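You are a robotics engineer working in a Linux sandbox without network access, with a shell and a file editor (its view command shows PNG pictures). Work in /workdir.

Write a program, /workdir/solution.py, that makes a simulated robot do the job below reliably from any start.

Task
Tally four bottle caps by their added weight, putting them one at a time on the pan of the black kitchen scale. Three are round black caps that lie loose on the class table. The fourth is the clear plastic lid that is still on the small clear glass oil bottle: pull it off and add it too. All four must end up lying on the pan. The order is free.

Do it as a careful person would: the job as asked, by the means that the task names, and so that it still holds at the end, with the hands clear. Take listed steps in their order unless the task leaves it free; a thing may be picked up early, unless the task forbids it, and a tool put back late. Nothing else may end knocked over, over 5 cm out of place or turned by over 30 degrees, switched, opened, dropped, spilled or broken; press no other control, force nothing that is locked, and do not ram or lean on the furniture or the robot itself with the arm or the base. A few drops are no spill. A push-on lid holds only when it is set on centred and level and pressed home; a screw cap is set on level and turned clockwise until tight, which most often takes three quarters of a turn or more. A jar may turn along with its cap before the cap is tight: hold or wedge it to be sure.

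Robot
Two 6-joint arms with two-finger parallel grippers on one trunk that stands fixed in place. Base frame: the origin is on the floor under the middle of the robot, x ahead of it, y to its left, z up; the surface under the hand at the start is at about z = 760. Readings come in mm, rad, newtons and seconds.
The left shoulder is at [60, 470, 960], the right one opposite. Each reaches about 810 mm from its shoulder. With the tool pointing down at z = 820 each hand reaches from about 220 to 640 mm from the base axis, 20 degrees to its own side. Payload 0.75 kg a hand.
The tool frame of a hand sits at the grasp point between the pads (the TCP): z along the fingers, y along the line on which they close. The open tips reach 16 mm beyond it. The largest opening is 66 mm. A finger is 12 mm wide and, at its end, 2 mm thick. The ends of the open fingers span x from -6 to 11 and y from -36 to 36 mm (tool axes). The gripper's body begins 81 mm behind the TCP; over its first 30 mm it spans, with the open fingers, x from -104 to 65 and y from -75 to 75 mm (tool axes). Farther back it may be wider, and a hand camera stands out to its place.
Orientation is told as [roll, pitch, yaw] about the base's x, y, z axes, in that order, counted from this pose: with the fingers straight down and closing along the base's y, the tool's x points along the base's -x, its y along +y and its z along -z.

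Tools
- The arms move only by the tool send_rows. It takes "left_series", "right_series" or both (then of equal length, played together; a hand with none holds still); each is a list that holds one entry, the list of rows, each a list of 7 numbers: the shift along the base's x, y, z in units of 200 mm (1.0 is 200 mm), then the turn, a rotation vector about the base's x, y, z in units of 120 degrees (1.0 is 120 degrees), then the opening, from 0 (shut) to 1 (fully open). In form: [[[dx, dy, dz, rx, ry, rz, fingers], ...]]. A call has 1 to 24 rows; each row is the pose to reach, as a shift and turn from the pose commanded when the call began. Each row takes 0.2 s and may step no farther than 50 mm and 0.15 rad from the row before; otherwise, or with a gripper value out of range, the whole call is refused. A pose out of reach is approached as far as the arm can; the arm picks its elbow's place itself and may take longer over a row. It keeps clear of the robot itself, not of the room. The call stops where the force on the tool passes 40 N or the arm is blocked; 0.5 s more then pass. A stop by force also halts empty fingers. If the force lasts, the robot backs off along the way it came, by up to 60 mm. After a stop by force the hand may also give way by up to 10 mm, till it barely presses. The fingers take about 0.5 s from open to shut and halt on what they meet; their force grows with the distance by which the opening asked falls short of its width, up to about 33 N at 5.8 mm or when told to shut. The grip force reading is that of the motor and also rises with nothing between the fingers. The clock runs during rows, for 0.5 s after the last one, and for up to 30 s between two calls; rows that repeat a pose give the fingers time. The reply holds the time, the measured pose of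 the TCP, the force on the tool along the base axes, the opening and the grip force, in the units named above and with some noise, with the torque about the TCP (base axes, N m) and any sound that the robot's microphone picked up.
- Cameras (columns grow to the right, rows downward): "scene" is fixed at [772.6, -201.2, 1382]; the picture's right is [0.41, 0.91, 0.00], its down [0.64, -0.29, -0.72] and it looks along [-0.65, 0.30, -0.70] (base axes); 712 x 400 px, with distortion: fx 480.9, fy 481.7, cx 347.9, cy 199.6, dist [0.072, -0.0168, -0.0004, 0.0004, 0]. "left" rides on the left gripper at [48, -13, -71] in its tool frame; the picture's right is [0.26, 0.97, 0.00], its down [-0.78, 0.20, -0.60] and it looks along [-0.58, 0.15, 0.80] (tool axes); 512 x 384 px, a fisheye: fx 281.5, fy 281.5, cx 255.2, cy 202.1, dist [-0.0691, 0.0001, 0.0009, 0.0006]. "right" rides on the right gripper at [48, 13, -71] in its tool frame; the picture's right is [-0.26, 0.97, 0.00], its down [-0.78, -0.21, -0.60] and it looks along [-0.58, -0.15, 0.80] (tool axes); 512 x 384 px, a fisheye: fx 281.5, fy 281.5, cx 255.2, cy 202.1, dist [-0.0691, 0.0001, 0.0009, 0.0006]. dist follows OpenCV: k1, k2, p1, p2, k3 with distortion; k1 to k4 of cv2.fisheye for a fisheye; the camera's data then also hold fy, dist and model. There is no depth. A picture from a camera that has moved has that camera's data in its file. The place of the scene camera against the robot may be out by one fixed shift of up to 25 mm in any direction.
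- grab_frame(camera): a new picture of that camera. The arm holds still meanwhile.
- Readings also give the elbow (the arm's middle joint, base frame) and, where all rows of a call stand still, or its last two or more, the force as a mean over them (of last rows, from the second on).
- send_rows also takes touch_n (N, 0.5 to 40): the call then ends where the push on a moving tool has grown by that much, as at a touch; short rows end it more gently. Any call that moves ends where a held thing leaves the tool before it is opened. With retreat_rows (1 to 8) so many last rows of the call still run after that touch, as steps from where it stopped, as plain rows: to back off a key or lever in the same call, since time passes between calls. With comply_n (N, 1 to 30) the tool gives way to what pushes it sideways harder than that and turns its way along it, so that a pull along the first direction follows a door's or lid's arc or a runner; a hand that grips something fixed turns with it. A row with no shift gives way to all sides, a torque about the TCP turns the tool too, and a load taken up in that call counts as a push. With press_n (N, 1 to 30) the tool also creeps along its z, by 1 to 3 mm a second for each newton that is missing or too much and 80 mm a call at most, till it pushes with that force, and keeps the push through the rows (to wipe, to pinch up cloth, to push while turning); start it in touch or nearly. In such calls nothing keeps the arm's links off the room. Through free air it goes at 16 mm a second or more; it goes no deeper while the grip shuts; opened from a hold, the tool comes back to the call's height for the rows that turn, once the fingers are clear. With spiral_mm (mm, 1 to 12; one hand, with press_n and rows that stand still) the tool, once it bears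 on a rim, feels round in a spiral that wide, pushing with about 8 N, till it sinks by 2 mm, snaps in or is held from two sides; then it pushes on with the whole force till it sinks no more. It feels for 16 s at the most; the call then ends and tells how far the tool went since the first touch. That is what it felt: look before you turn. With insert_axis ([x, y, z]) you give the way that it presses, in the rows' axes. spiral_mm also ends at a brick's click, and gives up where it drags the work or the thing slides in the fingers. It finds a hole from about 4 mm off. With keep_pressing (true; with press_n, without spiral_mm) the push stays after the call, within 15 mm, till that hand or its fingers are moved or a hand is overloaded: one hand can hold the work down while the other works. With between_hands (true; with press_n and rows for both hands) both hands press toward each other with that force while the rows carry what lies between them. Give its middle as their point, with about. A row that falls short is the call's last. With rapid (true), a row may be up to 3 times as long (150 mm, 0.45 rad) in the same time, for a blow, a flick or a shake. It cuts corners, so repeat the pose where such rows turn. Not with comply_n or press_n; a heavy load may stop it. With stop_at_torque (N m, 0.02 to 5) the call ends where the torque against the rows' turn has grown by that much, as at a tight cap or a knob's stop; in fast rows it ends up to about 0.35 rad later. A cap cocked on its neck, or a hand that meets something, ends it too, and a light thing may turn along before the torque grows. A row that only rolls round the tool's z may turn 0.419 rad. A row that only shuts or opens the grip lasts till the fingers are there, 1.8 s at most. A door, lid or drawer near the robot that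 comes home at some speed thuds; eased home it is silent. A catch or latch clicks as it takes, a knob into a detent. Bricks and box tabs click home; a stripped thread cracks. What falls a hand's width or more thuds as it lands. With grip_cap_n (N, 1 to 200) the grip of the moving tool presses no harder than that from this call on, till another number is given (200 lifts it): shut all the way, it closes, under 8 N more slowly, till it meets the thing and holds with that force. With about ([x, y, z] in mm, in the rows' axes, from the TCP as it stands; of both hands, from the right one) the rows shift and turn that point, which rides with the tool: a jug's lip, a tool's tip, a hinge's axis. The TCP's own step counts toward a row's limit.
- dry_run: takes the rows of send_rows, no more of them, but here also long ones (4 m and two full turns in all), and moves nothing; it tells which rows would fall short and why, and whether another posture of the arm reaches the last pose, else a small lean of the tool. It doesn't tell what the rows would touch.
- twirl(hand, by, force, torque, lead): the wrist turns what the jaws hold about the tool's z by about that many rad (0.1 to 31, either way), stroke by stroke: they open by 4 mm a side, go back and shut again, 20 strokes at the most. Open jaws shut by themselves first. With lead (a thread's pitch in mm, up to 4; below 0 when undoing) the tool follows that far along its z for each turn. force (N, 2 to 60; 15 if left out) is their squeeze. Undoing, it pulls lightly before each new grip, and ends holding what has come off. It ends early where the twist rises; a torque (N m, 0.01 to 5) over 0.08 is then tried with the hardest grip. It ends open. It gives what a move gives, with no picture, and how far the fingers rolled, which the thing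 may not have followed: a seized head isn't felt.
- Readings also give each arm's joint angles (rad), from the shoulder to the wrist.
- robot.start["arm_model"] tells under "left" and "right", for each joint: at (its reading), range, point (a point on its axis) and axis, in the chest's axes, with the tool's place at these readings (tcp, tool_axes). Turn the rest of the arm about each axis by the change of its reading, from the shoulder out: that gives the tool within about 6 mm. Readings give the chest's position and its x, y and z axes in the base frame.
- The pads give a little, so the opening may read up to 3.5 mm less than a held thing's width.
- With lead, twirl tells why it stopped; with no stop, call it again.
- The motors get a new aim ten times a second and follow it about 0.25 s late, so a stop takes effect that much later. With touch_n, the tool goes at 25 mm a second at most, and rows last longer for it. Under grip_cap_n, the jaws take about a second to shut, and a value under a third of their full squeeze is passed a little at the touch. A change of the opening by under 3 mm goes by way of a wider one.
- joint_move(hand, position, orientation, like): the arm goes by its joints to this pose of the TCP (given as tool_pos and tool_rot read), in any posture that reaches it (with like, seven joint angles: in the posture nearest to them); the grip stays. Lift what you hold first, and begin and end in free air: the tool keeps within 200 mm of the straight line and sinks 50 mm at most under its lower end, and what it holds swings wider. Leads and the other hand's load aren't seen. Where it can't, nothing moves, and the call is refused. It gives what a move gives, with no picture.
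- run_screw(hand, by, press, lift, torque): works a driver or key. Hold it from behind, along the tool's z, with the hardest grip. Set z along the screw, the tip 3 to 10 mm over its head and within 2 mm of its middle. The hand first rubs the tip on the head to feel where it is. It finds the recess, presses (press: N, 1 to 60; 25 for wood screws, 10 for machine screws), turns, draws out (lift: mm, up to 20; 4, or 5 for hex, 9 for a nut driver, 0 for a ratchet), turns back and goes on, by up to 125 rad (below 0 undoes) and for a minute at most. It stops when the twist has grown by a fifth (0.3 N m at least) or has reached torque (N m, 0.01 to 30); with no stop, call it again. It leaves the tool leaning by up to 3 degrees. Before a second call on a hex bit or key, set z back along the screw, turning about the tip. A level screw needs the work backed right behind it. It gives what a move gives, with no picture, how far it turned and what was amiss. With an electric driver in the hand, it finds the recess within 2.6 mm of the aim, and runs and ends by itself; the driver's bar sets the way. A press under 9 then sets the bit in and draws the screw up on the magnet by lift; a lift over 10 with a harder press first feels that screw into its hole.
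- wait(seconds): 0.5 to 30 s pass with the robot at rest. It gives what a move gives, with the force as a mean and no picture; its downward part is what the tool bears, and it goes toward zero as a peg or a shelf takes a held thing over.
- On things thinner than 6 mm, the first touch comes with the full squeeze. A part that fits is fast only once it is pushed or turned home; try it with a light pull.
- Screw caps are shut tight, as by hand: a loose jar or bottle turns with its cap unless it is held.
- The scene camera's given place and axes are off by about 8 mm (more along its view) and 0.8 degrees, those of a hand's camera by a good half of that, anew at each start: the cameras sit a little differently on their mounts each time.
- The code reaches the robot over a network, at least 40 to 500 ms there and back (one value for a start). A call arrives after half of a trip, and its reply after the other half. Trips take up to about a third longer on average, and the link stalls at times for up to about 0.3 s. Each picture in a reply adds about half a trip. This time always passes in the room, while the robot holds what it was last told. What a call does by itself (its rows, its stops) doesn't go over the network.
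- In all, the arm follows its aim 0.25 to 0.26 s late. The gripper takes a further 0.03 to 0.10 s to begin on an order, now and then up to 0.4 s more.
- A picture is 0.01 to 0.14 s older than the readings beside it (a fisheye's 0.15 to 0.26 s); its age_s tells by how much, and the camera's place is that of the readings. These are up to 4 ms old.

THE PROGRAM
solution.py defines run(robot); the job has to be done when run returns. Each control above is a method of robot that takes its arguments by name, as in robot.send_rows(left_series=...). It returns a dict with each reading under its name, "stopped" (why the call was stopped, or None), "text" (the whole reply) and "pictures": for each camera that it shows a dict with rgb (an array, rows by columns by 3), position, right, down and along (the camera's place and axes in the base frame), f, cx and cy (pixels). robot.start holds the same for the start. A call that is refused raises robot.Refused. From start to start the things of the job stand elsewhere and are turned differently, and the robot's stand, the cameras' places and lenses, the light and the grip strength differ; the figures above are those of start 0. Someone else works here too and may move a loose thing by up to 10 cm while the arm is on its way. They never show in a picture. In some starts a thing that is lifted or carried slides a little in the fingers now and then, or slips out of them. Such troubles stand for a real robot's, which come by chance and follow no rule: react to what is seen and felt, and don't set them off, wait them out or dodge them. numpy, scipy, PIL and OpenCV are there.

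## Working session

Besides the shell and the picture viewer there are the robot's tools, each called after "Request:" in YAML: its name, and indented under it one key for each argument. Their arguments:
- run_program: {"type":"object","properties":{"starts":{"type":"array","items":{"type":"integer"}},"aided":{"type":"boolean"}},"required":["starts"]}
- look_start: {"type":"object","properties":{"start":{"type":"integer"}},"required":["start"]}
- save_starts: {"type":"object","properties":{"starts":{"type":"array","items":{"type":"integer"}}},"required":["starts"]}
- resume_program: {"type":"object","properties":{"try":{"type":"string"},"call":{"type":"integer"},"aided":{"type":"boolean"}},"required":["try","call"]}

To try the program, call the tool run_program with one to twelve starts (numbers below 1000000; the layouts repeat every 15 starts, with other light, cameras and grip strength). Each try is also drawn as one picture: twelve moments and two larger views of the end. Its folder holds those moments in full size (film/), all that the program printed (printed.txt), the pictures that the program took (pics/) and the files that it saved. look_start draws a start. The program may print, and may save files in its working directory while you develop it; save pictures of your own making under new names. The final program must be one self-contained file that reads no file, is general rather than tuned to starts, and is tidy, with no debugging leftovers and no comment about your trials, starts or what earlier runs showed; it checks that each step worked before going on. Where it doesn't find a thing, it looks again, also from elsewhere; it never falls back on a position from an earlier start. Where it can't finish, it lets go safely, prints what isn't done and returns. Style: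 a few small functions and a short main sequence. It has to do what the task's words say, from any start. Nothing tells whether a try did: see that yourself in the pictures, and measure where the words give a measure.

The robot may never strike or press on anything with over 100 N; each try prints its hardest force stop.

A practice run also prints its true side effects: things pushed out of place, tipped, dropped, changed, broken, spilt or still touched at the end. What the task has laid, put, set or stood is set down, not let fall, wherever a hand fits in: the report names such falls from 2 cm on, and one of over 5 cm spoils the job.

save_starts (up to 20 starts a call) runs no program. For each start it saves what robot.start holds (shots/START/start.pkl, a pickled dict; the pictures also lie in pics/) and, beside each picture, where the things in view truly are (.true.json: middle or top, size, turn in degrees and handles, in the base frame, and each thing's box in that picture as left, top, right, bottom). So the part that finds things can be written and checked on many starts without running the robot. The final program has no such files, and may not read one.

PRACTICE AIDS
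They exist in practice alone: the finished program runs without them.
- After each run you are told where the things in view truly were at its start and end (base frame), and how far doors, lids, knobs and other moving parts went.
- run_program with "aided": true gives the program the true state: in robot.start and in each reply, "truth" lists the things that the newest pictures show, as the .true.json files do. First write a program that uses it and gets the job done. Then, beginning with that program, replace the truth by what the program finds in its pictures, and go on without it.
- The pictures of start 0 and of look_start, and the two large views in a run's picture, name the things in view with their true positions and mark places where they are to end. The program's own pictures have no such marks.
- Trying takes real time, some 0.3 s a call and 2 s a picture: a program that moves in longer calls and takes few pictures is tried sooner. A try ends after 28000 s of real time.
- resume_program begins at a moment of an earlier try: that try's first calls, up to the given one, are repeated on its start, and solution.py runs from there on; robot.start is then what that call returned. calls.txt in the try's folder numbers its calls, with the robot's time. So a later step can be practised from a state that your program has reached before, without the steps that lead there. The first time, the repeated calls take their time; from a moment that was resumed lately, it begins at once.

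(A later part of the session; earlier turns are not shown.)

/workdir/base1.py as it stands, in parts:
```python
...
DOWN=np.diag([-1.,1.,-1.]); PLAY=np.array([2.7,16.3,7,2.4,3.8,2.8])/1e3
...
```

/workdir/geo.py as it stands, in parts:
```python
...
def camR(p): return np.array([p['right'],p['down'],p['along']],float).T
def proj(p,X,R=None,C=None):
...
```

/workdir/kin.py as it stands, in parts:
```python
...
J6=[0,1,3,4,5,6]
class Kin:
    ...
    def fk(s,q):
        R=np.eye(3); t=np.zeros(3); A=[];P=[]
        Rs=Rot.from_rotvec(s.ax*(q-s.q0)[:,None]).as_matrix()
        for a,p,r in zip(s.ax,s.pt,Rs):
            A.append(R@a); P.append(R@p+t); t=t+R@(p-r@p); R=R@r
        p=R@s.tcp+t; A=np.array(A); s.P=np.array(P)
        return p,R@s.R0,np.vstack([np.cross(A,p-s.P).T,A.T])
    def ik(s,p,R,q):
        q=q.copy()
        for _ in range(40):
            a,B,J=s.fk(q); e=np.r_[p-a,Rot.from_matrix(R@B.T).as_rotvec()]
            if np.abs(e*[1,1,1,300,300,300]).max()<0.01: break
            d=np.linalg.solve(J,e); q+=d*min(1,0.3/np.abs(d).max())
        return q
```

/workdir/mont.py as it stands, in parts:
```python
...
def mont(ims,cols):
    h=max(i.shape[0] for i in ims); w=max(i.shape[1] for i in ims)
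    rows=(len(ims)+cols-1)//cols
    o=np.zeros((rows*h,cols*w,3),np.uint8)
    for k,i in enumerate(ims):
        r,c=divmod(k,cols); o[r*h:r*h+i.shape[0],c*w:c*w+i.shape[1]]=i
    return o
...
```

```bash
cd /workdir; cat > a7.py <<'E'
import pickle; from kin import *; from base0 import DOWN
np.set_printoptions(precision=2,suppress=True,linewidth=170)
from scipy.optimize import least_squares
for s in(0,5,11):
    st,log=pickle.load(open(f'runs/007_start{s}/mv.pkl','rb'))
    for h in('left','right'):
        K=Kin(st,h); Q=[];QC=[];JJ=[];F=[];RC=[];mono=[];prev=(np.array(st[h+'_tool_pos']),DOWN)
        for hh,cmd,r in log:
            if hh!=h: continue
            q=np.array(r[h+'_joint angles'])[J6]; q=K.ik(np.array(r[h+'_tool_pos']),K.fk(q)[1],q); p,R,J=K.fk(q); P=K.P.copy(); A=J[3:].T
            lev=lambda j,X:np.cross(A[j],X-P[j])[2]/1000
            F.append([lev(1,P[2]),lev(1,P[4]),lev(2,P[4]),lev(3,p),lev(4,p),lev(1,p)])
            qc=K.ik(*cmd,q); rv=Rot.from_matrix(cmd[1]@prev[1].T).as_rotvec()
            mono.append([K.ik(prev[0]+(cmd[0]-prev[0])*t,Rot.from_rotvec(rv*t).as_matrix()@prev[1],q)-qc for t in(.4,.6,.8,1)]); prev=cmd
            Q.append(q); QC.append(qc); JJ.append(J); RC.append(cmd[1]@DOWN)
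        Q,QC,JJ,F,RC,mono=map(np.array,(Q,QC,JJ,F,RC,mono)); JI=np.linalg.inv(JJ)
        for use in([0,0,0,0,0,0],[1,1,1,1,1,0],[0,1,0,0,0,0]):
          def res(x):
            c=x[12:]*use; sag=np.zeros_like(Q); sag[:,1]=F[:,:2]@c[:2]+F[:,5]*c[5]; sag[:,2:5]=F[:,2:5]*c[2:5]
            qc=(QC+JI[:,:,:3]@x[:3]+np.einsum('nij,nj->ni',JI[:,:,3:],RC@x[3:6]/1e3)-sag/1e3)[1:]; pred=Q[:-1]
            for k in range(4): pred=np.clip(pred,qc+mono[1:,k]-x[6:12]/1e3,qc+mono[1:,k]+x[6:12]/1e3)
            return (np.einsum('nij,nj->ni',JJ[1:],Q[1:]-pred)*[1,1,1,200,200,200]).ravel()
          r=least_squares(res,np.r_[np.zeros(6),3,17,8,2,4,2,np.zeros(6)],loss='soft_l1'); e=r.fun.reshape(-1,6)*[1,1,1,5,5,5]
          print(s,h,r.x[:6].round(1),r.x[6:12].round(1),(r.x[12:]*use).round(1),'res',e.std(0).round(1))
E
python3 a7.py
```

```text
0 left [-1.2  1.8 -5.8 -2.8 18.8  0.4] [ 2.7 18.9  5.5  2.9  3.7  4.4] [0. 0. 0. 0. 0. 0.] res [ 1.5  1.   3.4  8.4 10.4  3.1]
0 left [ 0.1 -0.3  6.  -8.2 -2.8  0.6] [ 3.1 20.2  6.6  1.9  3.4  3.6] [75.8 14.2 21.5 23.6 29.2  0. ] res [1.  0.8 1.4 3.  3.1 3.1]
0 left [-0.7  1.   8.4 -9.6 -4.8  0.5] [ 2.8 20.   6.   1.5  2.8  3.4] [-0.  63.5  0.   0.   0.   0. ] res [1.  0.8 1.6 3.5 3.9 3. ]
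0 right [-1.9 -1.  -1.9  7.9 17.4  0.8] [ 1.3 16.9  5.1  5.   2.9  4.1] [0. 0. 0. 0. 0. 0.] res [1.2 1.6 3.4 8.3 8.  3.3]
0 right [-0.4  2.  10.1  8.3 -9.   3.5] [-2.2 17.3  6.7  1.3  3.1  2.7] [56.  32.4 31.8 65.9 46.2  0. ] res [0.9 1.  1.2 3.4 2.7 3.1]
0 right [-2.4  0.6 10.9  8.5 -6.3  5.2] [-3.4 16.9  6.7  1.5  3.3  2.5] [-0. 71.  0.  0.  0.  0.] res [0.9 1.  1.3 3.3 3.2 3.2]
5 left [-1.6  2.5 -6.  -3.2 24.9  0.2] [ 2.  17.3  5.2  4.1  2.2  4.3] [0. 0. 0. 0. 0. 0.] res [1.  1.2 3.6 8.3 9.1 2.8]
5 left [-0.7  0.7  6.9 -8.2 -0.3  0.4] [ 2.5 18.7  6.5  2.3  2.8  3.8] [44.1 32.7 16.6 72.  12.1  0. ] res [0.7 0.8 0.9 2.6 2.5 2.8]
5 left [-1.5  1.8  7.4 -8.   0.1 -0.1] [ 2.5 18.7  6.6  2.9  2.9  4. ] [-0.  59.4  0.   0.   0.   0. ] res [0.8 0.9 1.  3.1 2.8 2.6]
5 right [-1.5 -1.9 -3.7  7.6 16.4 -0.1] [ 2.2 19.1  7.2  4.6  4.7  5.9] [0. 0. 0. 0. 0. 0.] res [1.2 1.2 3.2 9.2 8.3 3.2]
5 right [ 0.4  0.6  8.2  8.4 -9.4  0.5] [ 2.2 18.6  6.7  1.4  4.   5. ] [68.5 24.2 33.5 75.6 16.5  0. ] res [0.9 0.9 1.2 2.5 2.8 1.9]
5 right [-1.2 -1.3  8.8  7.9 -7.3  1.1] [ 2.2 18.3  6.8  1.5  4.1  4.7] [-0.  67.7  0.   0.   0.   0. ] res [0.9 0.9 1.2 3.  3.5 2.4]
11 left [-1.4  2.1 -6.2 -5.  19.5  0.7] [ 2.4 19.   5.2  3.4  1.5  3.8] [0. 0. 0. 0. 0. 0.] res [ 1.5  1.5  3.8 10.2  9.1  2.8]
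11 left [ 0.1 -0.4  7.6 -8.6 -6.7  0.5] [ 2.4 20.9  6.7  0.8  2.1  2.8] [68.9 21.4 27.8 79.8 10.4  0. ] res [1.1 0.9 1.3 3.1 2.1 3. ]
11 left [-0.9  1.3  9.2 -8.9 -6.7 -0. ] [ 2.4 20.6  6.4  0.9  2.   2.9] [ 0.  66.6  0.   0.   0.   0. ] res [1.1 0.9 1.4 3.8 2.8 2.8]
11 right [-0.9 -1.7 -4.   3.9 16.5  0.6] [ 2.8 16.1  6.2  4.6  4.3  6. ] [0. 0. 0. 0. 0. 0.] res [1.3 1.  3.2 9.  7.8 3.2]
11 right [ 1.4  1.3  8.1  5.6 -9.   1. ] [ 2.7 16.6  6.9  2.   3.6  4.8] [66.6 23.7 37.7 78.9 24.6  0. ] res [0.9 0.7 1.1 2.8 2.7 2.2]
11 right [-0.3 -0.8  8.7  4.7 -6.   1.6] [ 2.6 16.3  7.1  2.2  4.   4.4] [ 0.  67.9  0.   0.   0.   0. ] res [1.  0.7 1.1 3.  3.3 2.5]
```

```bash
cd /workdir
cat > a8.py <<'E'
import pickle,cv2; from geo import *; from mont import mont; from kin import *
st,log=pickle.load(open('runs/007_start5/log.pkl','rb')); ims=[]
for h in('left','right'):
    L=[r['pictures'][h] for t,c,r,s in log if c==h]
    m=np.mean([np.sqrt(p['rgb'].mean(2)/255) for p in L],0); im=cv2.resize((np.clip((m-.25)/.55,0,1)*255).astype('u1'),None,fx=3,fy=3,interpolation=cv2.INTER_CUBIC); im=cv2.cvtColor(im,cv2.COLOR_GRAY2BGR)
    p=st['pictures'][h]; K=Kin(st,h); tcp,R,_=K.fk(K.q0)
    print(h,(p['position']-tcp)@R,R.T@camR(p))
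    for y in(-33,33):
        for x in range(-30,31,10):
            for z in(16,0,-20,-40,-60):
                u=proj(p,tcp+R@[x,y,z])*3+1; cv2.circle(im,tuple(u.astype(int).tolist()),2,(0,0,255) if x else (0,255,0),-1)
    ims.append(im[270:])
cv2.imwrite('v/a.png',mont(ims[:1],1)); cv2.imwrite('v/b.png',mont(ims[1:],1))
E
python3 a8.py
```

```text
left [ 48.66957055 -12.30043873 -70.71769304] [[ 2.56483306e-01 -7.76320790e-01 -5.75863256e-01]
 [ 9.66558651e-01  2.05836816e-01  1.53099593e-01]
 [-3.14392455e-04 -5.95841024e-01  8.03023091e-01]]
right [ 48.2441203   12.8811069  -70.46213126] [[-2.55052956e-01 -7.76494882e-01 -5.76118383e-01]
 [ 9.66872590e-01 -2.04544802e-01 -1.52503038e-01]
 [ 4.84284085e-04 -5.95914929e-01  8.03041669e-01]]
```

View /workdir/v/a.png

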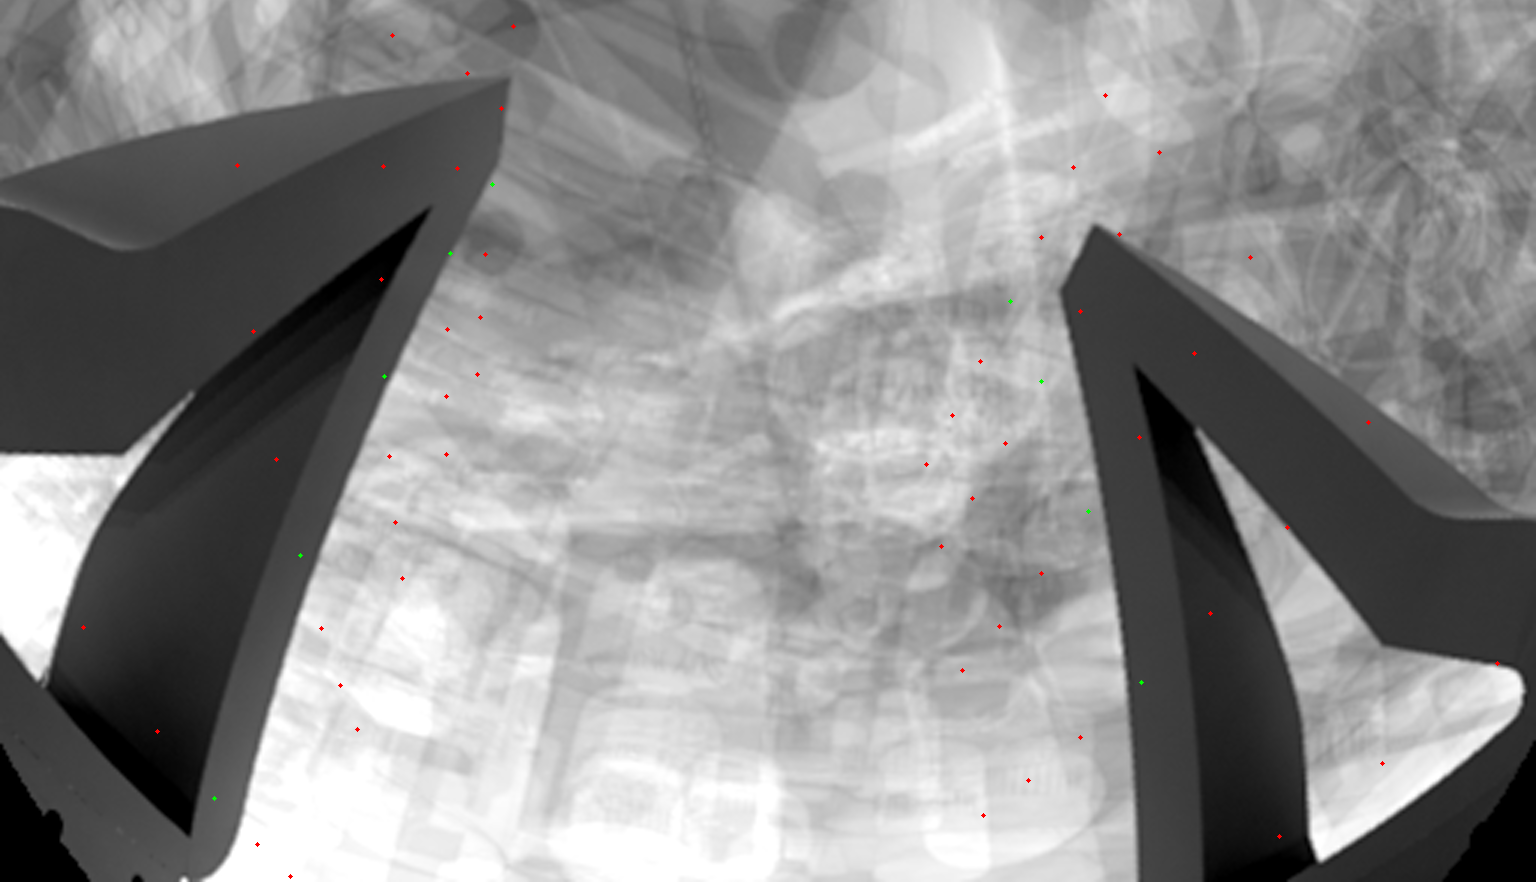

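```bash
cd /workdir && ls && cat kin.py base1.py geo.py
```

```text
a2.py
a3.py
a5.py
a6.py
a7.py
a8.py
base0.py
base1.py
cal.pkl
col.py
e1.py
e2.py
e3.py
e4.py
e5.py
geo.py
kin.py
mont.py
pics
runs
shots
solution.py
start0
tab.py
v
import numpy as np
from scipy.spatial.transform import Rotation as Rot
J6=[0,1,3,4,5,6]
class Kin:
    def __init__(s,start,h):
        m=start['arm_model'][h]; o=np.array([0,0,960.])
        s.q0=np.array(m['at'])[J6]; s.pt=np.array(m['point'])[J6]+o; s.ax=np.array(m['axis'])[J6]; s.ax/=np.linalg.norm(s.ax,axis=1)[:,None]
        s.tcp=np.array(m['tcp'])+o; s.R0=Rot.from_matrix(np.array(m['tool_axes']).T).as_matrix(); s.rng=np.array(m['range'])[J6]
    def fk(s,q):
        R=np.eye(3); t=np.zeros(3); A=[];P=[]
        Rs=Rot.from_rotvec(s.ax*(q-s.q0)[:,None]).as_matrix()
        for a,p,r in zip(s.ax,s.pt,Rs):
            A.append(R@a); P.append(R@p+t); t=t+R@(p-r@p); R=R@r
        p=R@s.tcp+t; A=np.array(A); s.P=np.array(P)
        return p,R@s.R0,np.vstack([np.cross(A,p-s.P).T,A.T])
    def ik(s,p,R,q):
        q=q.copy()
        for _ in range(40):
            a,B,J=s.fk(q); e=np.r_[p-a,Rot.from_matrix(R@B.T).as_rotvec()]
            if np.abs(e*[1,1,1,300,300,300]).max()<0.01: break
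            d=np.linalg.solve(J,e); q+=d*min(1,0.3/np.abs(d).max())
        return q
import pickle, cv2
DOWN=np.diag([-1.,1.,-1.]); PLAY=np.array([2.7,16.3,7,2.4,3.8,2.8])/1e3
def rpy(r,p,y): return Rot.from_euler('xyz',[r,p,y],degrees=True).as_matrix()@DOWN
class Bot:
    def __init__(s,robot):
        s.r=robot; s.st=robot.start; s.open={h:min(1,s.st[h+'_width']/66) for h in('left','right')}; s.log=[]; s.truth=robot.start.get('truth')
        s.K={h:Kin(robot.start,h) for h in s.open}
    def pos(s,h): return np.array(s.st[h+'_tool_pos'])
    def rot(s,h): return s.K[h].fk(s.q(h))[1]
    def q(s,h): return np.array(s.st[h+'_joint angles'])[J6]
    def show(s,h,tag=''):
        t=s.st; print(tag,'t',t['time'],h,t[h+'_tool_pos'],np.degrees(t[h+'_tool_rot']).round(1),'F',t[h+'_force'],'w',t[h+'_width'],t[h+'_grasp_force'],t['stopped'] or '',t.get('sound',''))
    def rows(s,h,p,R,step):
        K=s.K[h]; q=s.q(h); p0=s.pos(h); R0=s.rot(h); q=K.ik(p0,R0,q); R=R0 if R is None else R
        rv=Rot.from_matrix(R@R0.T).as_rotvec(); n=max(1,int(np.ceil(max(np.linalg.norm(p-p0)/step,np.linalg.norm(rv)/0.08)))); Q=[]
        for i in range(1,n+1):
            q1=K.ik(p0+(p-p0)*i/n,Rot.from_rotvec(rv*i/n).as_matrix()@R0,q); Q.append(q1+PLAY*np.clip((q1-q)/.0005,-1,1)); q=q1
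        Q+=[Q[-1],Q[-1],q]; out=[]
        for x in Q:
            a,B,_=K.fk(x); out.append([*map(float,(a-p0)/200),*map(float,Rot.from_matrix(B@R0.T).as_rotvec()/np.radians(120)),float(s.open[h])])
        return out
    def go(s,h,p,R=None,step=20,quiet=False,**kw):
        p=np.array(p,float); rows=s.rows(h,p,R,step)
        if len(rows)>24:
            R0=s.rot(h); R=R0 if R is None else R
            s.go(h,(p+s.pos(h))/2,Rot.from_rotvec(Rot.from_matrix(R@R0.T).as_rotvec()/2).as_matrix()@R0,step,True); return s.go(h,p,R,step,quiet,**kw)
        s.st=s.r.send_rows(**{h+'_series':[rows]},**kw)
        if not quiet or s.st['stopped']: s.show(h,'err '+str(np.round(s.pos(h)-p,1)))
    def grip(s,h,op,**kw):
        s.open[h]=op; s.st=s.r.send_rows(**{h+'_series':[[[0,0,0,0,0,0,op]]*2]},**kw); s.show(h,'grip')
    def pic(s,c,tag=''):
        r=s.r.grab_frame(camera=c); s.log.append((tag,c,r,s.st)); s.truth=r.get('truth'); return r['pictures'][c]
    def save(s): pickle.dump((s.r.start,s.log),open('log.pkl','wb'))
    def tell(s,*names): print('   truth',[(t['name'],t.get('centre'),t.get('tilt')) for t in s.truth if t['name'] in names])
def things(tr,name):
    return [np.array(t.get('centre',t.get('top'))) for t in tr if t['name']==name]
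import numpy as np, json, pickle, cv2
from scipy.spatial.transform import Rotation as Rot
from scipy.optimize import least_squares
def camR(p): return np.array([p['right'],p['down'],p['along']],float).T
def proj(p,X,R=None,C=None):
    R=camR(p) if R is None else R; C=np.array(p['position']) if C is None else C
    v=(np.asarray(X,float)-C)@R; k=p['dist']
    if p['model']=='fisheye':
        r=np.hypot(v[...,0],v[...,1])+1e-9; t=np.arctan2(r,v[...,2])
        td=t*(1+k[0]*t**2+k[1]*t**4+k[2]*t**6+k[3]*t**8)
        x=v[...,0]/r*td; y=v[...,1]/r*td
    else:
        a=v[...,0]/v[...,2]; b=v[...,1]/v[...,2]; r2=a*a+b*b; g=1+k[0]*r2+k[1]*r2**2+k[4]*r2**3
        x=a*g+2*k[2]*a*b+k[3]*(r2+2*a*a); y=b*g+k[2]*(r2+2*b*b)+2*k[3]*a*b
    return np.stack([p['f']*x+p['cx'],p['fy']*y+p['cy']],-1)
def corners(t):
    s=np.array(t['size'])/2; c=np.array([[a,b,d] for a in(-1,1) for b in(-1,1) for d in(-1,1)])*s
    cen=np.array(t['centre'],float)
    return Rot.from_euler('z',t['yaw'],degrees=True).apply(c)+cen
def boxpts(p,X,R,C):
    v=(X-C)@R; u=v[:,:2]/np.maximum(v[:,2:],1); a=u.min(0); b=u.max(0); m=(a+b)/2
    P=np.array([[x,y,1] for x in(a[0],m[0],b[0]) for y in(a[1],m[1],b[1])])
    return proj(p,P,np.eye(3),np.zeros(3))
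def truepose(p,things):
    T=[t for t in things if 'box' in t and 'size' in t and t.get('tilt')==0 and t['name'] not in('work mat','laminated menu','candle wick')]
    R0=camR(p); C0=np.array(p['position'])
    W,H=(512,384) if p['model']=='fisheye' else (712,400)
    def res(x):
        R=Rot.from_rotvec(x[:3]).as_matrix()@R0; o=[]
        for t in T:
            q=boxpts(p,corners(t),R,C0+x[3:]); b=np.r_[q.min(0),q.max(0)]; tb=np.array(t['box'])
            ok=(tb>1)&(tb<np.array([W,H,W,H])-1)
            o+=list((b-tb)[ok])
        return np.r_[o,x[3:]/30]
    r=least_squares(res,np.zeros(6),loss='soft_l1',x_scale=[.01]*3+[3]*3)
    return r.x,np.sqrt(np.mean(r.fun**2)),len(r.fun)-3
if __name__=='__main__':
  for s in range(20):
    for c in['left','right']:
        p=json.load(open(f'shots/{s}/pics/000_{c}.json')); th=json.load(open(f'shots/{s}/pics/000_{c}.true.json'))['things']
        d=pickle.load(open(f'shots/{s}/start.pkl','rb'))
        x,e,n=truepose(p,th)
        tcp=np.array(d[c+'_tool_pos']); C=np.array(p['position'])
        dt=Rot.from_rotvec(x[:3]).apply(tcp-C)+C+x[3:]-tcp
        print(s,c,np.degrees(x[:3]).round(1),x[3:].round(1),'tcp',dt.round(1),round(e,2),n)
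```

```bash
cd /workdir && cat e4.py && cat a6.py && cat a5.py && cat e5.py && cat mont.py col.py
```

```text
def aim(az,pitch): return Rot.from_euler('yz',[pitch-90,az],degrees=True).as_matrix()@DOWN
def extra(b): print('   ',[l for l in b.st['text'].split('\n') if not l.startswith(('left_','right_','chest','time','left joints','right joints'))])
def run(robot):
    b=Bot(robot)
    P=things(b.truth,'kitchen scale pan')[0]; L=things(b.truth,'plastic lid')[0]
    def look(c): b.pic(c); b.tell('plastic lid','oil bottle')
    try:
        far=np.hypot(L[0]-60,L[1]+470); az=np.degrees(np.arctan2(L[1]+470,L[0]-60))+(20 if far<735 else 10)
        RL=aim(-110,50); RR=aim(az,35); G=np.r_[L[:2],806]-4*RR[:,2]; T=L-8*RL[:,2]
        b.go('left',T-RL[:,2]*110+(0,0,30),RL); look('left')
        b.go('right',G-RR[:,2]*120+(0,0,30),RR); look('right')
        for d in(70,35,0): b.go('right',G-RR[:,2]*d,RR,step=10); look('right')
        b.grip('right',0); look('right')
        for d in(80,40,0): b.go('left',T-RL[:,2]*d,RL,step=10); extra(b); look('left')
        b.grip('left',0); look('left'); b.pic('scene')
        for i in range(6):
            b.st=robot.send_rows(left_series=[[[0,0,k*2/200,0,0,0,0] for k in(1,2,3,4)]]); b.show('left'); b.show('right'); extra(b); look('right')
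        look('left')
        b.go('left',T-RL[:,2]*50+(0,0,10),RL); 
        b.grip('right',1); look('right'); b.go('right',G-RR[:,2]*90,RR,step=10); look('right'); b.go('right',[300,-250,980],aim(30,80))
        D=P+(-25,-30,12)-8*RL[:,2]
        b.go('left',np.r_[D[:2],895],RL); look('left'); b.go('left',D,RL,step=10); look('left'); b.grip('left',1); extra(b); b.go('left',D+(0,0,70)); look('left'); b.pic('right')
        b.go('left',P+(-60,60,170),aim(-30,85)); look('left')
    finally: b.save()
import pickle,cv2,sys; from geo import *; from mont import mont; from kin import *
np.set_printoptions(precision=1,suppress=True,linewidth=170)
def rr(cx,hx,hy,r,z,step=5):
    P=[];N=[]
    for k,(sx,sy) in enumerate([(1,1),(-1,1),(-1,-1),(1,-1)]):
        if r>3:
          for a in np.linspace(0,np.pi/2,7)[1:-1]+k*np.pi/2:
            n=np.array([np.cos(a),np.sin(a)]); P.append(np.array([sx*(hx-r),sy*(hy-r)])+r*n); N.append(n)
    for s in(-1,1):
        for t in np.arange(-hy+r,hy-r+.1,step): P.append([s*hx,t]); N.append([s,0])
        for t in np.arange(-hx+r,hx-r+.1,step): P.append([t,s*hy]); N.append([0,s])
    P=np.array(P)+[cx,0]; N=np.array(N,float)
    return np.c_[P,np.full(len(P),z)],np.c_[N,np.zeros(len(P))]
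def cap(c,C):
    a=np.linspace(0,2*np.pi,24,endpoint=False); N=np.c_[np.cos(a),np.sin(a),0*a]; P=c+14*N
    P[:,2]=np.where(((C-P)*N).sum(1)>0,762,778); return P,N
FING={'left':[[(185,100),(0,125),(0,384),(95,384),(185,150)],[(328,150),(365,148),(512,235),(512,384),(335,384)]]}
FING['right']=[[(510-x,y) for x,y in f] for f in FING['left']]
MASK={h:cv2.fillPoly(np.pad(np.ones((376,504),'u1'),4),[np.array(f) for f in FING[h]],0) for h in FING}
def edges(g,mask,pr,X,N,w):
    uv=pr(X); t=pr(X+np.cross([0,0,1.],N))-uv; n=np.c_[t[:,1],-t[:,0]]; n/=np.linalg.norm(n,axis=1)[:,None]; n*=np.sign(((pr(X+N)-uv)*n).sum(1))[:,None]
    s=np.arange(-w-1,w+1.1,.5); S=(uv[:,None]+n[:,None]*s[:,None]).astype('f4')
    v=cv2.remap(g,S[...,0],S[...,1],cv2.INTER_CUBIC); ok=cv2.remap(mask,S[...,0],S[...,1],0).all(1)
    d=v[:,2:]-v[:,:-2]; k=d[:,1:-1].argmax(1)+1; i=np.arange(len(k)); a,b,c=d[i,k-1],d[i,k],d[i,k+1]
    off=s[1:-1][k]+.5*np.clip((c-a)/(2*(2*b-a-c)+1e-6),-1,1)
    return uv+n*off[:,None],n,ok&(b>5)&(b>=a)&(b>=c)
out=[]
for run in sys.argv[1:]:
  st,log=pickle.load(open(f'runs/{run}/log.pkl','rb')); T=st['truth']; K={h:Kin(st,h) for h in FING}
  sc=np.array([t['top'] for t in T if t['name']=='kitchen scale pan'][0])-[18,0,780]; caps=[np.array(t['centre']) for t in T if t['name']=='bottle cap']
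  last={h:np.zeros(6) for h in FING}; ims=[]
  for t,h,r,s in log:
    if h=='scene':continue
    p=r['pictures'][h]; g=cv2.GaussianBlur(p['rgb'].astype('f4').mean(2),(0,0),.8); R0=camR(p); C0=p['position']; tcp=np.array(s[h+'_tool_pos']); q=np.array(s[h+'_joint angles'])[J6]; Rt=K[h].fk(q)[1]
    def pr(x):
        E=Rot.from_rotvec(Rt@x[:3],degrees=True).as_matrix(); return lambda X:proj(p,X,E@R0,tcp+E@(C0-tcp)+x[3:])
    A,AN=rr(0,110,85,22,779); B,BN=rr(-86,13,31,2,780,3); parts=[(A+sc,AN),(B+sc,-BN)]+[cap(c,C0) for c in caps]
    X=np.vstack([a for a,b in parts]); N=np.vstack([b for a,b in parts]); x=last[h].copy(); keep=np.ones(len(X),bool); keep[:len(A)]=((C0-A-sc)*AN).sum(1)<10
    for w in(22,16,10,6,4,3,3):
        tg,n,ok=edges(g,MASK[h],pr(x),X,N,w); ok&=keep
        f=least_squares(lambda x:np.r_[((pr(x)(X[ok])-tg[ok])*n[ok]).sum(1),x/[10,10,10,20,20,20]],x,loss='cauchy',f_scale=w/6); x=f.x
    last[h]=x; sd=np.sqrt(np.diag(np.linalg.inv(f.jac.T@f.jac)))
    print(run,h[0],tcp.round(),np.degrees(s[h+'_tool_rot']).round(),'rot tool',x[:3],'base',Rt@x[:3],'t base',x[3:],'tool',Rt.T@x[3:],ok.sum(),'%.2f'%np.median(abs(f.fun)),'%.1f'%sd[3:].max())
    out.append((run,h,q,tcp,Rt,x,sd))
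    im=p['rgb'][...,::-1].copy()
    for u in pr(x)(X[ok]): im[int(round(u[1]))%384,int(round(u[0]))%512]=(0,0,255)
    ims.append(im)
pickle.dump(out,open('cal.pkl','wb')); cv2.imwrite('v/a.png',mont([cv2.resize(i[:280],None,fx=1.8,fy=1.8,interpolation=0) for i in (ims[0],ims[5],ims[10],ims[14])],2))
import pickle,cv2; from geo import *; from mont import mont
st,log=pickle.load(open('runs/005_start4/log.pkl','rb'))
def rect(p,z,c,half,res,R=None,C=None):
    g=np.arange(-half,half,res); X,Y=np.meshgrid(g+c[0],g+c[1],indexing='ij')
    uv=proj(p,np.stack([X,Y,0*X+z],-1),R,C).astype('f4'); return cv2.remap(p['rgb'][...,::-1].copy(),uv[...,0],uv[...,1],cv2.INTER_CUBIC)
if __name__=='__main__':
  cv2.imwrite('v/a.png',mont([rect(r['pictures'][c],780,(430,30),190,1) for t,c,r,s in log[:16]][::2],4))
def aim(az,pitch): return Rot.from_euler('yz',[pitch-90,az],degrees=True).as_matrix()@DOWN
def run(robot):
    rng=np.random.default_rng(2); st=robot.start; log=[]; pics=[]; P=things(st['truth'],'kitchen scale pan')[0]
    cmd={h:[np.array(st[h+'_tool_pos']),DOWN.copy()] for h in('left','right')}
    def go(h,p,R):
        p=np.array(p,float); d=p-cmd[h][0]; rv=Rot.from_matrix(R@cmd[h][1].T).as_rotvec(); n=int(max(np.linalg.norm(d)/25,np.linalg.norm(rv)/.1,2))+1
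        r=robot.send_rows(**{h+'_series':[[[*map(float,d*min(j,n)/n/200),*map(float,rv*min(j,n)/n/np.radians(120)),1.] for j in range(1,n+2)]]})
        cmd[h]=[p,R]; log.append((h,cmd[h],r))
        if r['stopped'] or 'reach' in r['text']: print(len(log),r['stopped'],[l for l in r['text'].split('\n') if 'reach' in l])
        return r
    go('left',[280,300,1020],aim(-30,90))
    for h,sg in(('right',-1),('left',1)):
        for p,az,pi in [((-60,70,190),0,90),((-20,90,170),-50,100),((-70,60,140),-20,75),((-48,120,60),-40,70),((-70,120,160),-30,85),((-20,90,150),-75,65),((-50,60,130),-75,45),((-25,25,60),-75,50),((-30,30,150),-60,70),((-25,25,40),-50,70),((-60,70,170),10,100),((-130,290,230),-30,90)]:
            p=P+np.array(p)*[1,sg,1]; r=go(h,p,aim(az*sg,pi)); pics.append(('',h,robot.grab_frame(camera=h),r))
            for k in range(2): go(h,p+np.array([-1,sg,0])*rng.uniform(0,25)+[0,0,rng.uniform(0,45)],aim(az*sg+rng.normal()*3,pi))
    pickle.dump((st,log),open('mv.pkl','wb')); pickle.dump((st,pics),open('log.pkl','wb'))
import cv2,numpy as np,sys
def mont(ims,cols):
    h=max(i.shape[0] for i in ims); w=max(i.shape[1] for i in ims)
    rows=(len(ims)+cols-1)//cols
    o=np.zeros((rows*h,cols*w,3),np.uint8)
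    for k,i in enumerate(ims):
        r,c=divmod(k,cols); o[r*h:r*h+i.shape[0],c*w:c*w+i.shape[1]]=i
    return o
if __name__=='__main__':
    out=sys.argv[1]; cols=int(sys.argv[2]); sc=float(sys.argv[3])
    ims=[]
    for f in sys.argv[4:]:
        i=cv2.imread(f); i=cv2.resize(i,None,fx=sc,fy=sc,interpolation=cv2.INTER_CUBIC if sc>1 else cv2.INTER_AREA)
        cv2.putText(i,f[-30:],(3,12),0,0.4,(0,255,255),1); ims.append(i)
    cv2.imwrite(out,mont(ims,cols))
import pickle,itertools; from kin import *; from scipy.spatial import cKDTree
DOWN=np.diag([-1.,1.,-1.])
def box(x,y,z,s=9):
    g=np.stack(np.meshgrid(*[np.linspace(a,b,max(2,int(abs(b-a)/s)+1)) for a,b in(x,y,z)]),-1).reshape(-1,3)
    return g[((g==g.min(0))|(g==g.max(0))).any(1)]
def hand(sg,w=66):
    P=[box((-22,22),(-75,75),(-105,-81)),box((-35,35),(-35,35),(-105,-81)),box((-105,-55),(-24,24),(-145,-92)),box((-55,-30),(-10,10),(-135,-115)),box((35,65),(-13*sg-9,-13*sg+9),(-90,-68)),box((-32,32),(-35,35),(-235,-105),14)]
    for z in np.linspace(16,-81,13):
        k=min(1,(16-z)/78)
        for s in(-1,1): P.append(box((-6-25*k,6+25*k),(s*w/2,s*(w/2+3+32*k)),(z,z)))
    return np.vstack(P)
def aim(az,pitch,flip=0): return Rot.from_euler('zyz',[180*flip,pitch-90,az],degrees=True).as_matrix()@DOWN
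def env(X,P):
    X=X-[P[0],P[1],0]; d=[X[:,2]-762]
    for cx,cy,r,top in[(202,6,62,946),(140,13,12,946),(-3,278,36,839),(-3,278,6,894),(112,280,37,847),(199,-126,35,847),(45,192,28,787)]:
        d.append(np.hypot(np.maximum(np.hypot(X[:,0]-cx,X[:,1]-cy)-r,0),np.maximum(X[:,2]-top,0)))
    d.append(np.linalg.norm(np.maximum(np.abs(X-[-18,0,771])-[110,85,9],0),axis=1))
    return np.min(d)
st=pickle.load(open('shots/0/start.pkl','rb')); K={h:Kin(st,h) for h in('left','right')}
def wr(h,p,R):
    w=p-200*R[:,2]; d=np.linalg.norm(w-K[h].pt[1])
    if d>603: return d,np.zeros(6)
    return d,K[h].ik(p,R,K[h].q0)
if __name__=='__main__':
  HL,HR=hand(1),hand(-1)
  for P,b in[((448,30),(42,125)),((398,-20),(42,125)),((398,-70),(65,125))]:
    B=np.add(P,b); nr=np.degrees(np.arctan2(B[1]+470,B[0]-60)); nl=np.degrees(np.arctan2(B[1]-470,B[0]-60)); print('B',B,round(nr),round(nl))
    for pr in(30,35,40,45):
        o=[]
        for dz in(-20,-10,0,10,20,30):
            R=aim(nr+dz,pr); p=np.r_[B,806]-4*R[:,2]; d,q=wr('right',p,R); o.append('%3d: w%3d q5 %.2f e%2d'%(dz,d,abs(q[4]),env(HR@R.T+p,P)))
        print('  ',pr,' | '.join(o))
  P=(398,-20); B=np.add(P,(42,125))
  for azr,pr in((56,36),(76,36)):
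    R=aim(azr,pr); T=cKDTree(HR@R.T+np.r_[B,806]-4*R[:,2]); print('holder',azr,pr)
    for fl in(0,1):
      for pl in(70,60,50):
        o=[]
        for az in(-20,-45,-70,-95,-120,-145):
            R=aim(az,pl,fl); p=np.r_[B,851]-8*R[:,2]; X=HL@R.T+p; d,q=wr('left',p,R)
            o.append('%4d: c%2d e%2d q %.1f %.2f %.1f'%(az,T.query(X[HL[:,2]<-30])[0].min(),env(X,P),*q[3:]))
        print('  ',fl,pl,' |'.join(o))
```

```bash
cd /workdir && cat a8.py; ls runs runs/007_start5 | head -40; python3 - <<'E'
import pickle,cv2,numpy as np
from mont import mont
ims=[]
for run in('007_start0','007_start11'):
    st,log=pickle.load(open(f'runs/{run}/log.pkl','rb'))
    for h in('left','right'):
        m=np.mean([r['pictures'][h]['rgb'] for t,c,r,s in log if c==h],0)[...,::-1]
        m=(255*(m/255)**.6).astype('u1'); ims.append(cv2.resize(m,None,fx=1.6,fy=1.6,interpolation=cv2.INTER_CUBIC))
cv2.imwrite('v/a.png',mont(ims,2))
print({k:v for k,v in st['pictures']['left'].items() if k!='rgb'})
E
```

```text
import pickle,cv2; from geo import *; from mont import mont; from kin import *
st,log=pickle.load(open('runs/007_start5/log.pkl','rb')); ims=[]
for h in('left','right'):
    L=[r['pictures'][h] for t,c,r,s in log if c==h]
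    m=np.mean([np.sqrt(p['rgb'].mean(2)/255) for p in L],0); im=cv2.resize((np.clip((m-.25)/.55,0,1)*255).astype('u1'),None,fx=3,fy=3,interpolation=cv2.INTER_CUBIC); im=cv2.cvtColor(im,cv2.COLOR_GRAY2BGR)
    p=st['pictures'][h]; K=Kin(st,h); tcp,R,_=K.fk(K.q0)
    print(h,(p['position']-tcp)@R,R.T@camR(p))
    for y in(-33,33):
        for x in range(-30,31,10):
            for z in(16,0,-20,-40,-60):
                u=proj(p,tcp+R@[x,y,z])*3+1; cv2.circle(im,tuple(u.astype(int).tolist()),2,(0,0,255) if x else (0,255,0),-1)
    ims.append(im[270:])
cv2.imwrite('v/a.png',mont(ims[:1],1)); cv2.imwrite('v/b.png',mont(ims[1:],1))
runs:
002_start13
003_start4
004_start0
004_start1
004_start7
005_start4
005_start6
006_start4
006_start6
007_start0
007_start11
007_start5

runs/007_start5:
calls.txt
film
film.png
log.pkl
mv.pkl
pics
printed.txt
solution.py
{'position': array([ 270.5,  141.8, 1112.2]), 'right': array([-0.2554,  0.9668,  0.0083]), 'down': array([0.7802, 0.201 , 0.5923]), 'along': array([ 0.571 ,  0.1578, -0.8056]), 'f': 281.5, 'cx': 255.2, 'cy': 202.1, 'fy': 281.5, 'dist': array([-0.0691,  0.0001,  0.0009,  0.0006]), 'model': 'fisheye', 'age_s': 0.216}
```

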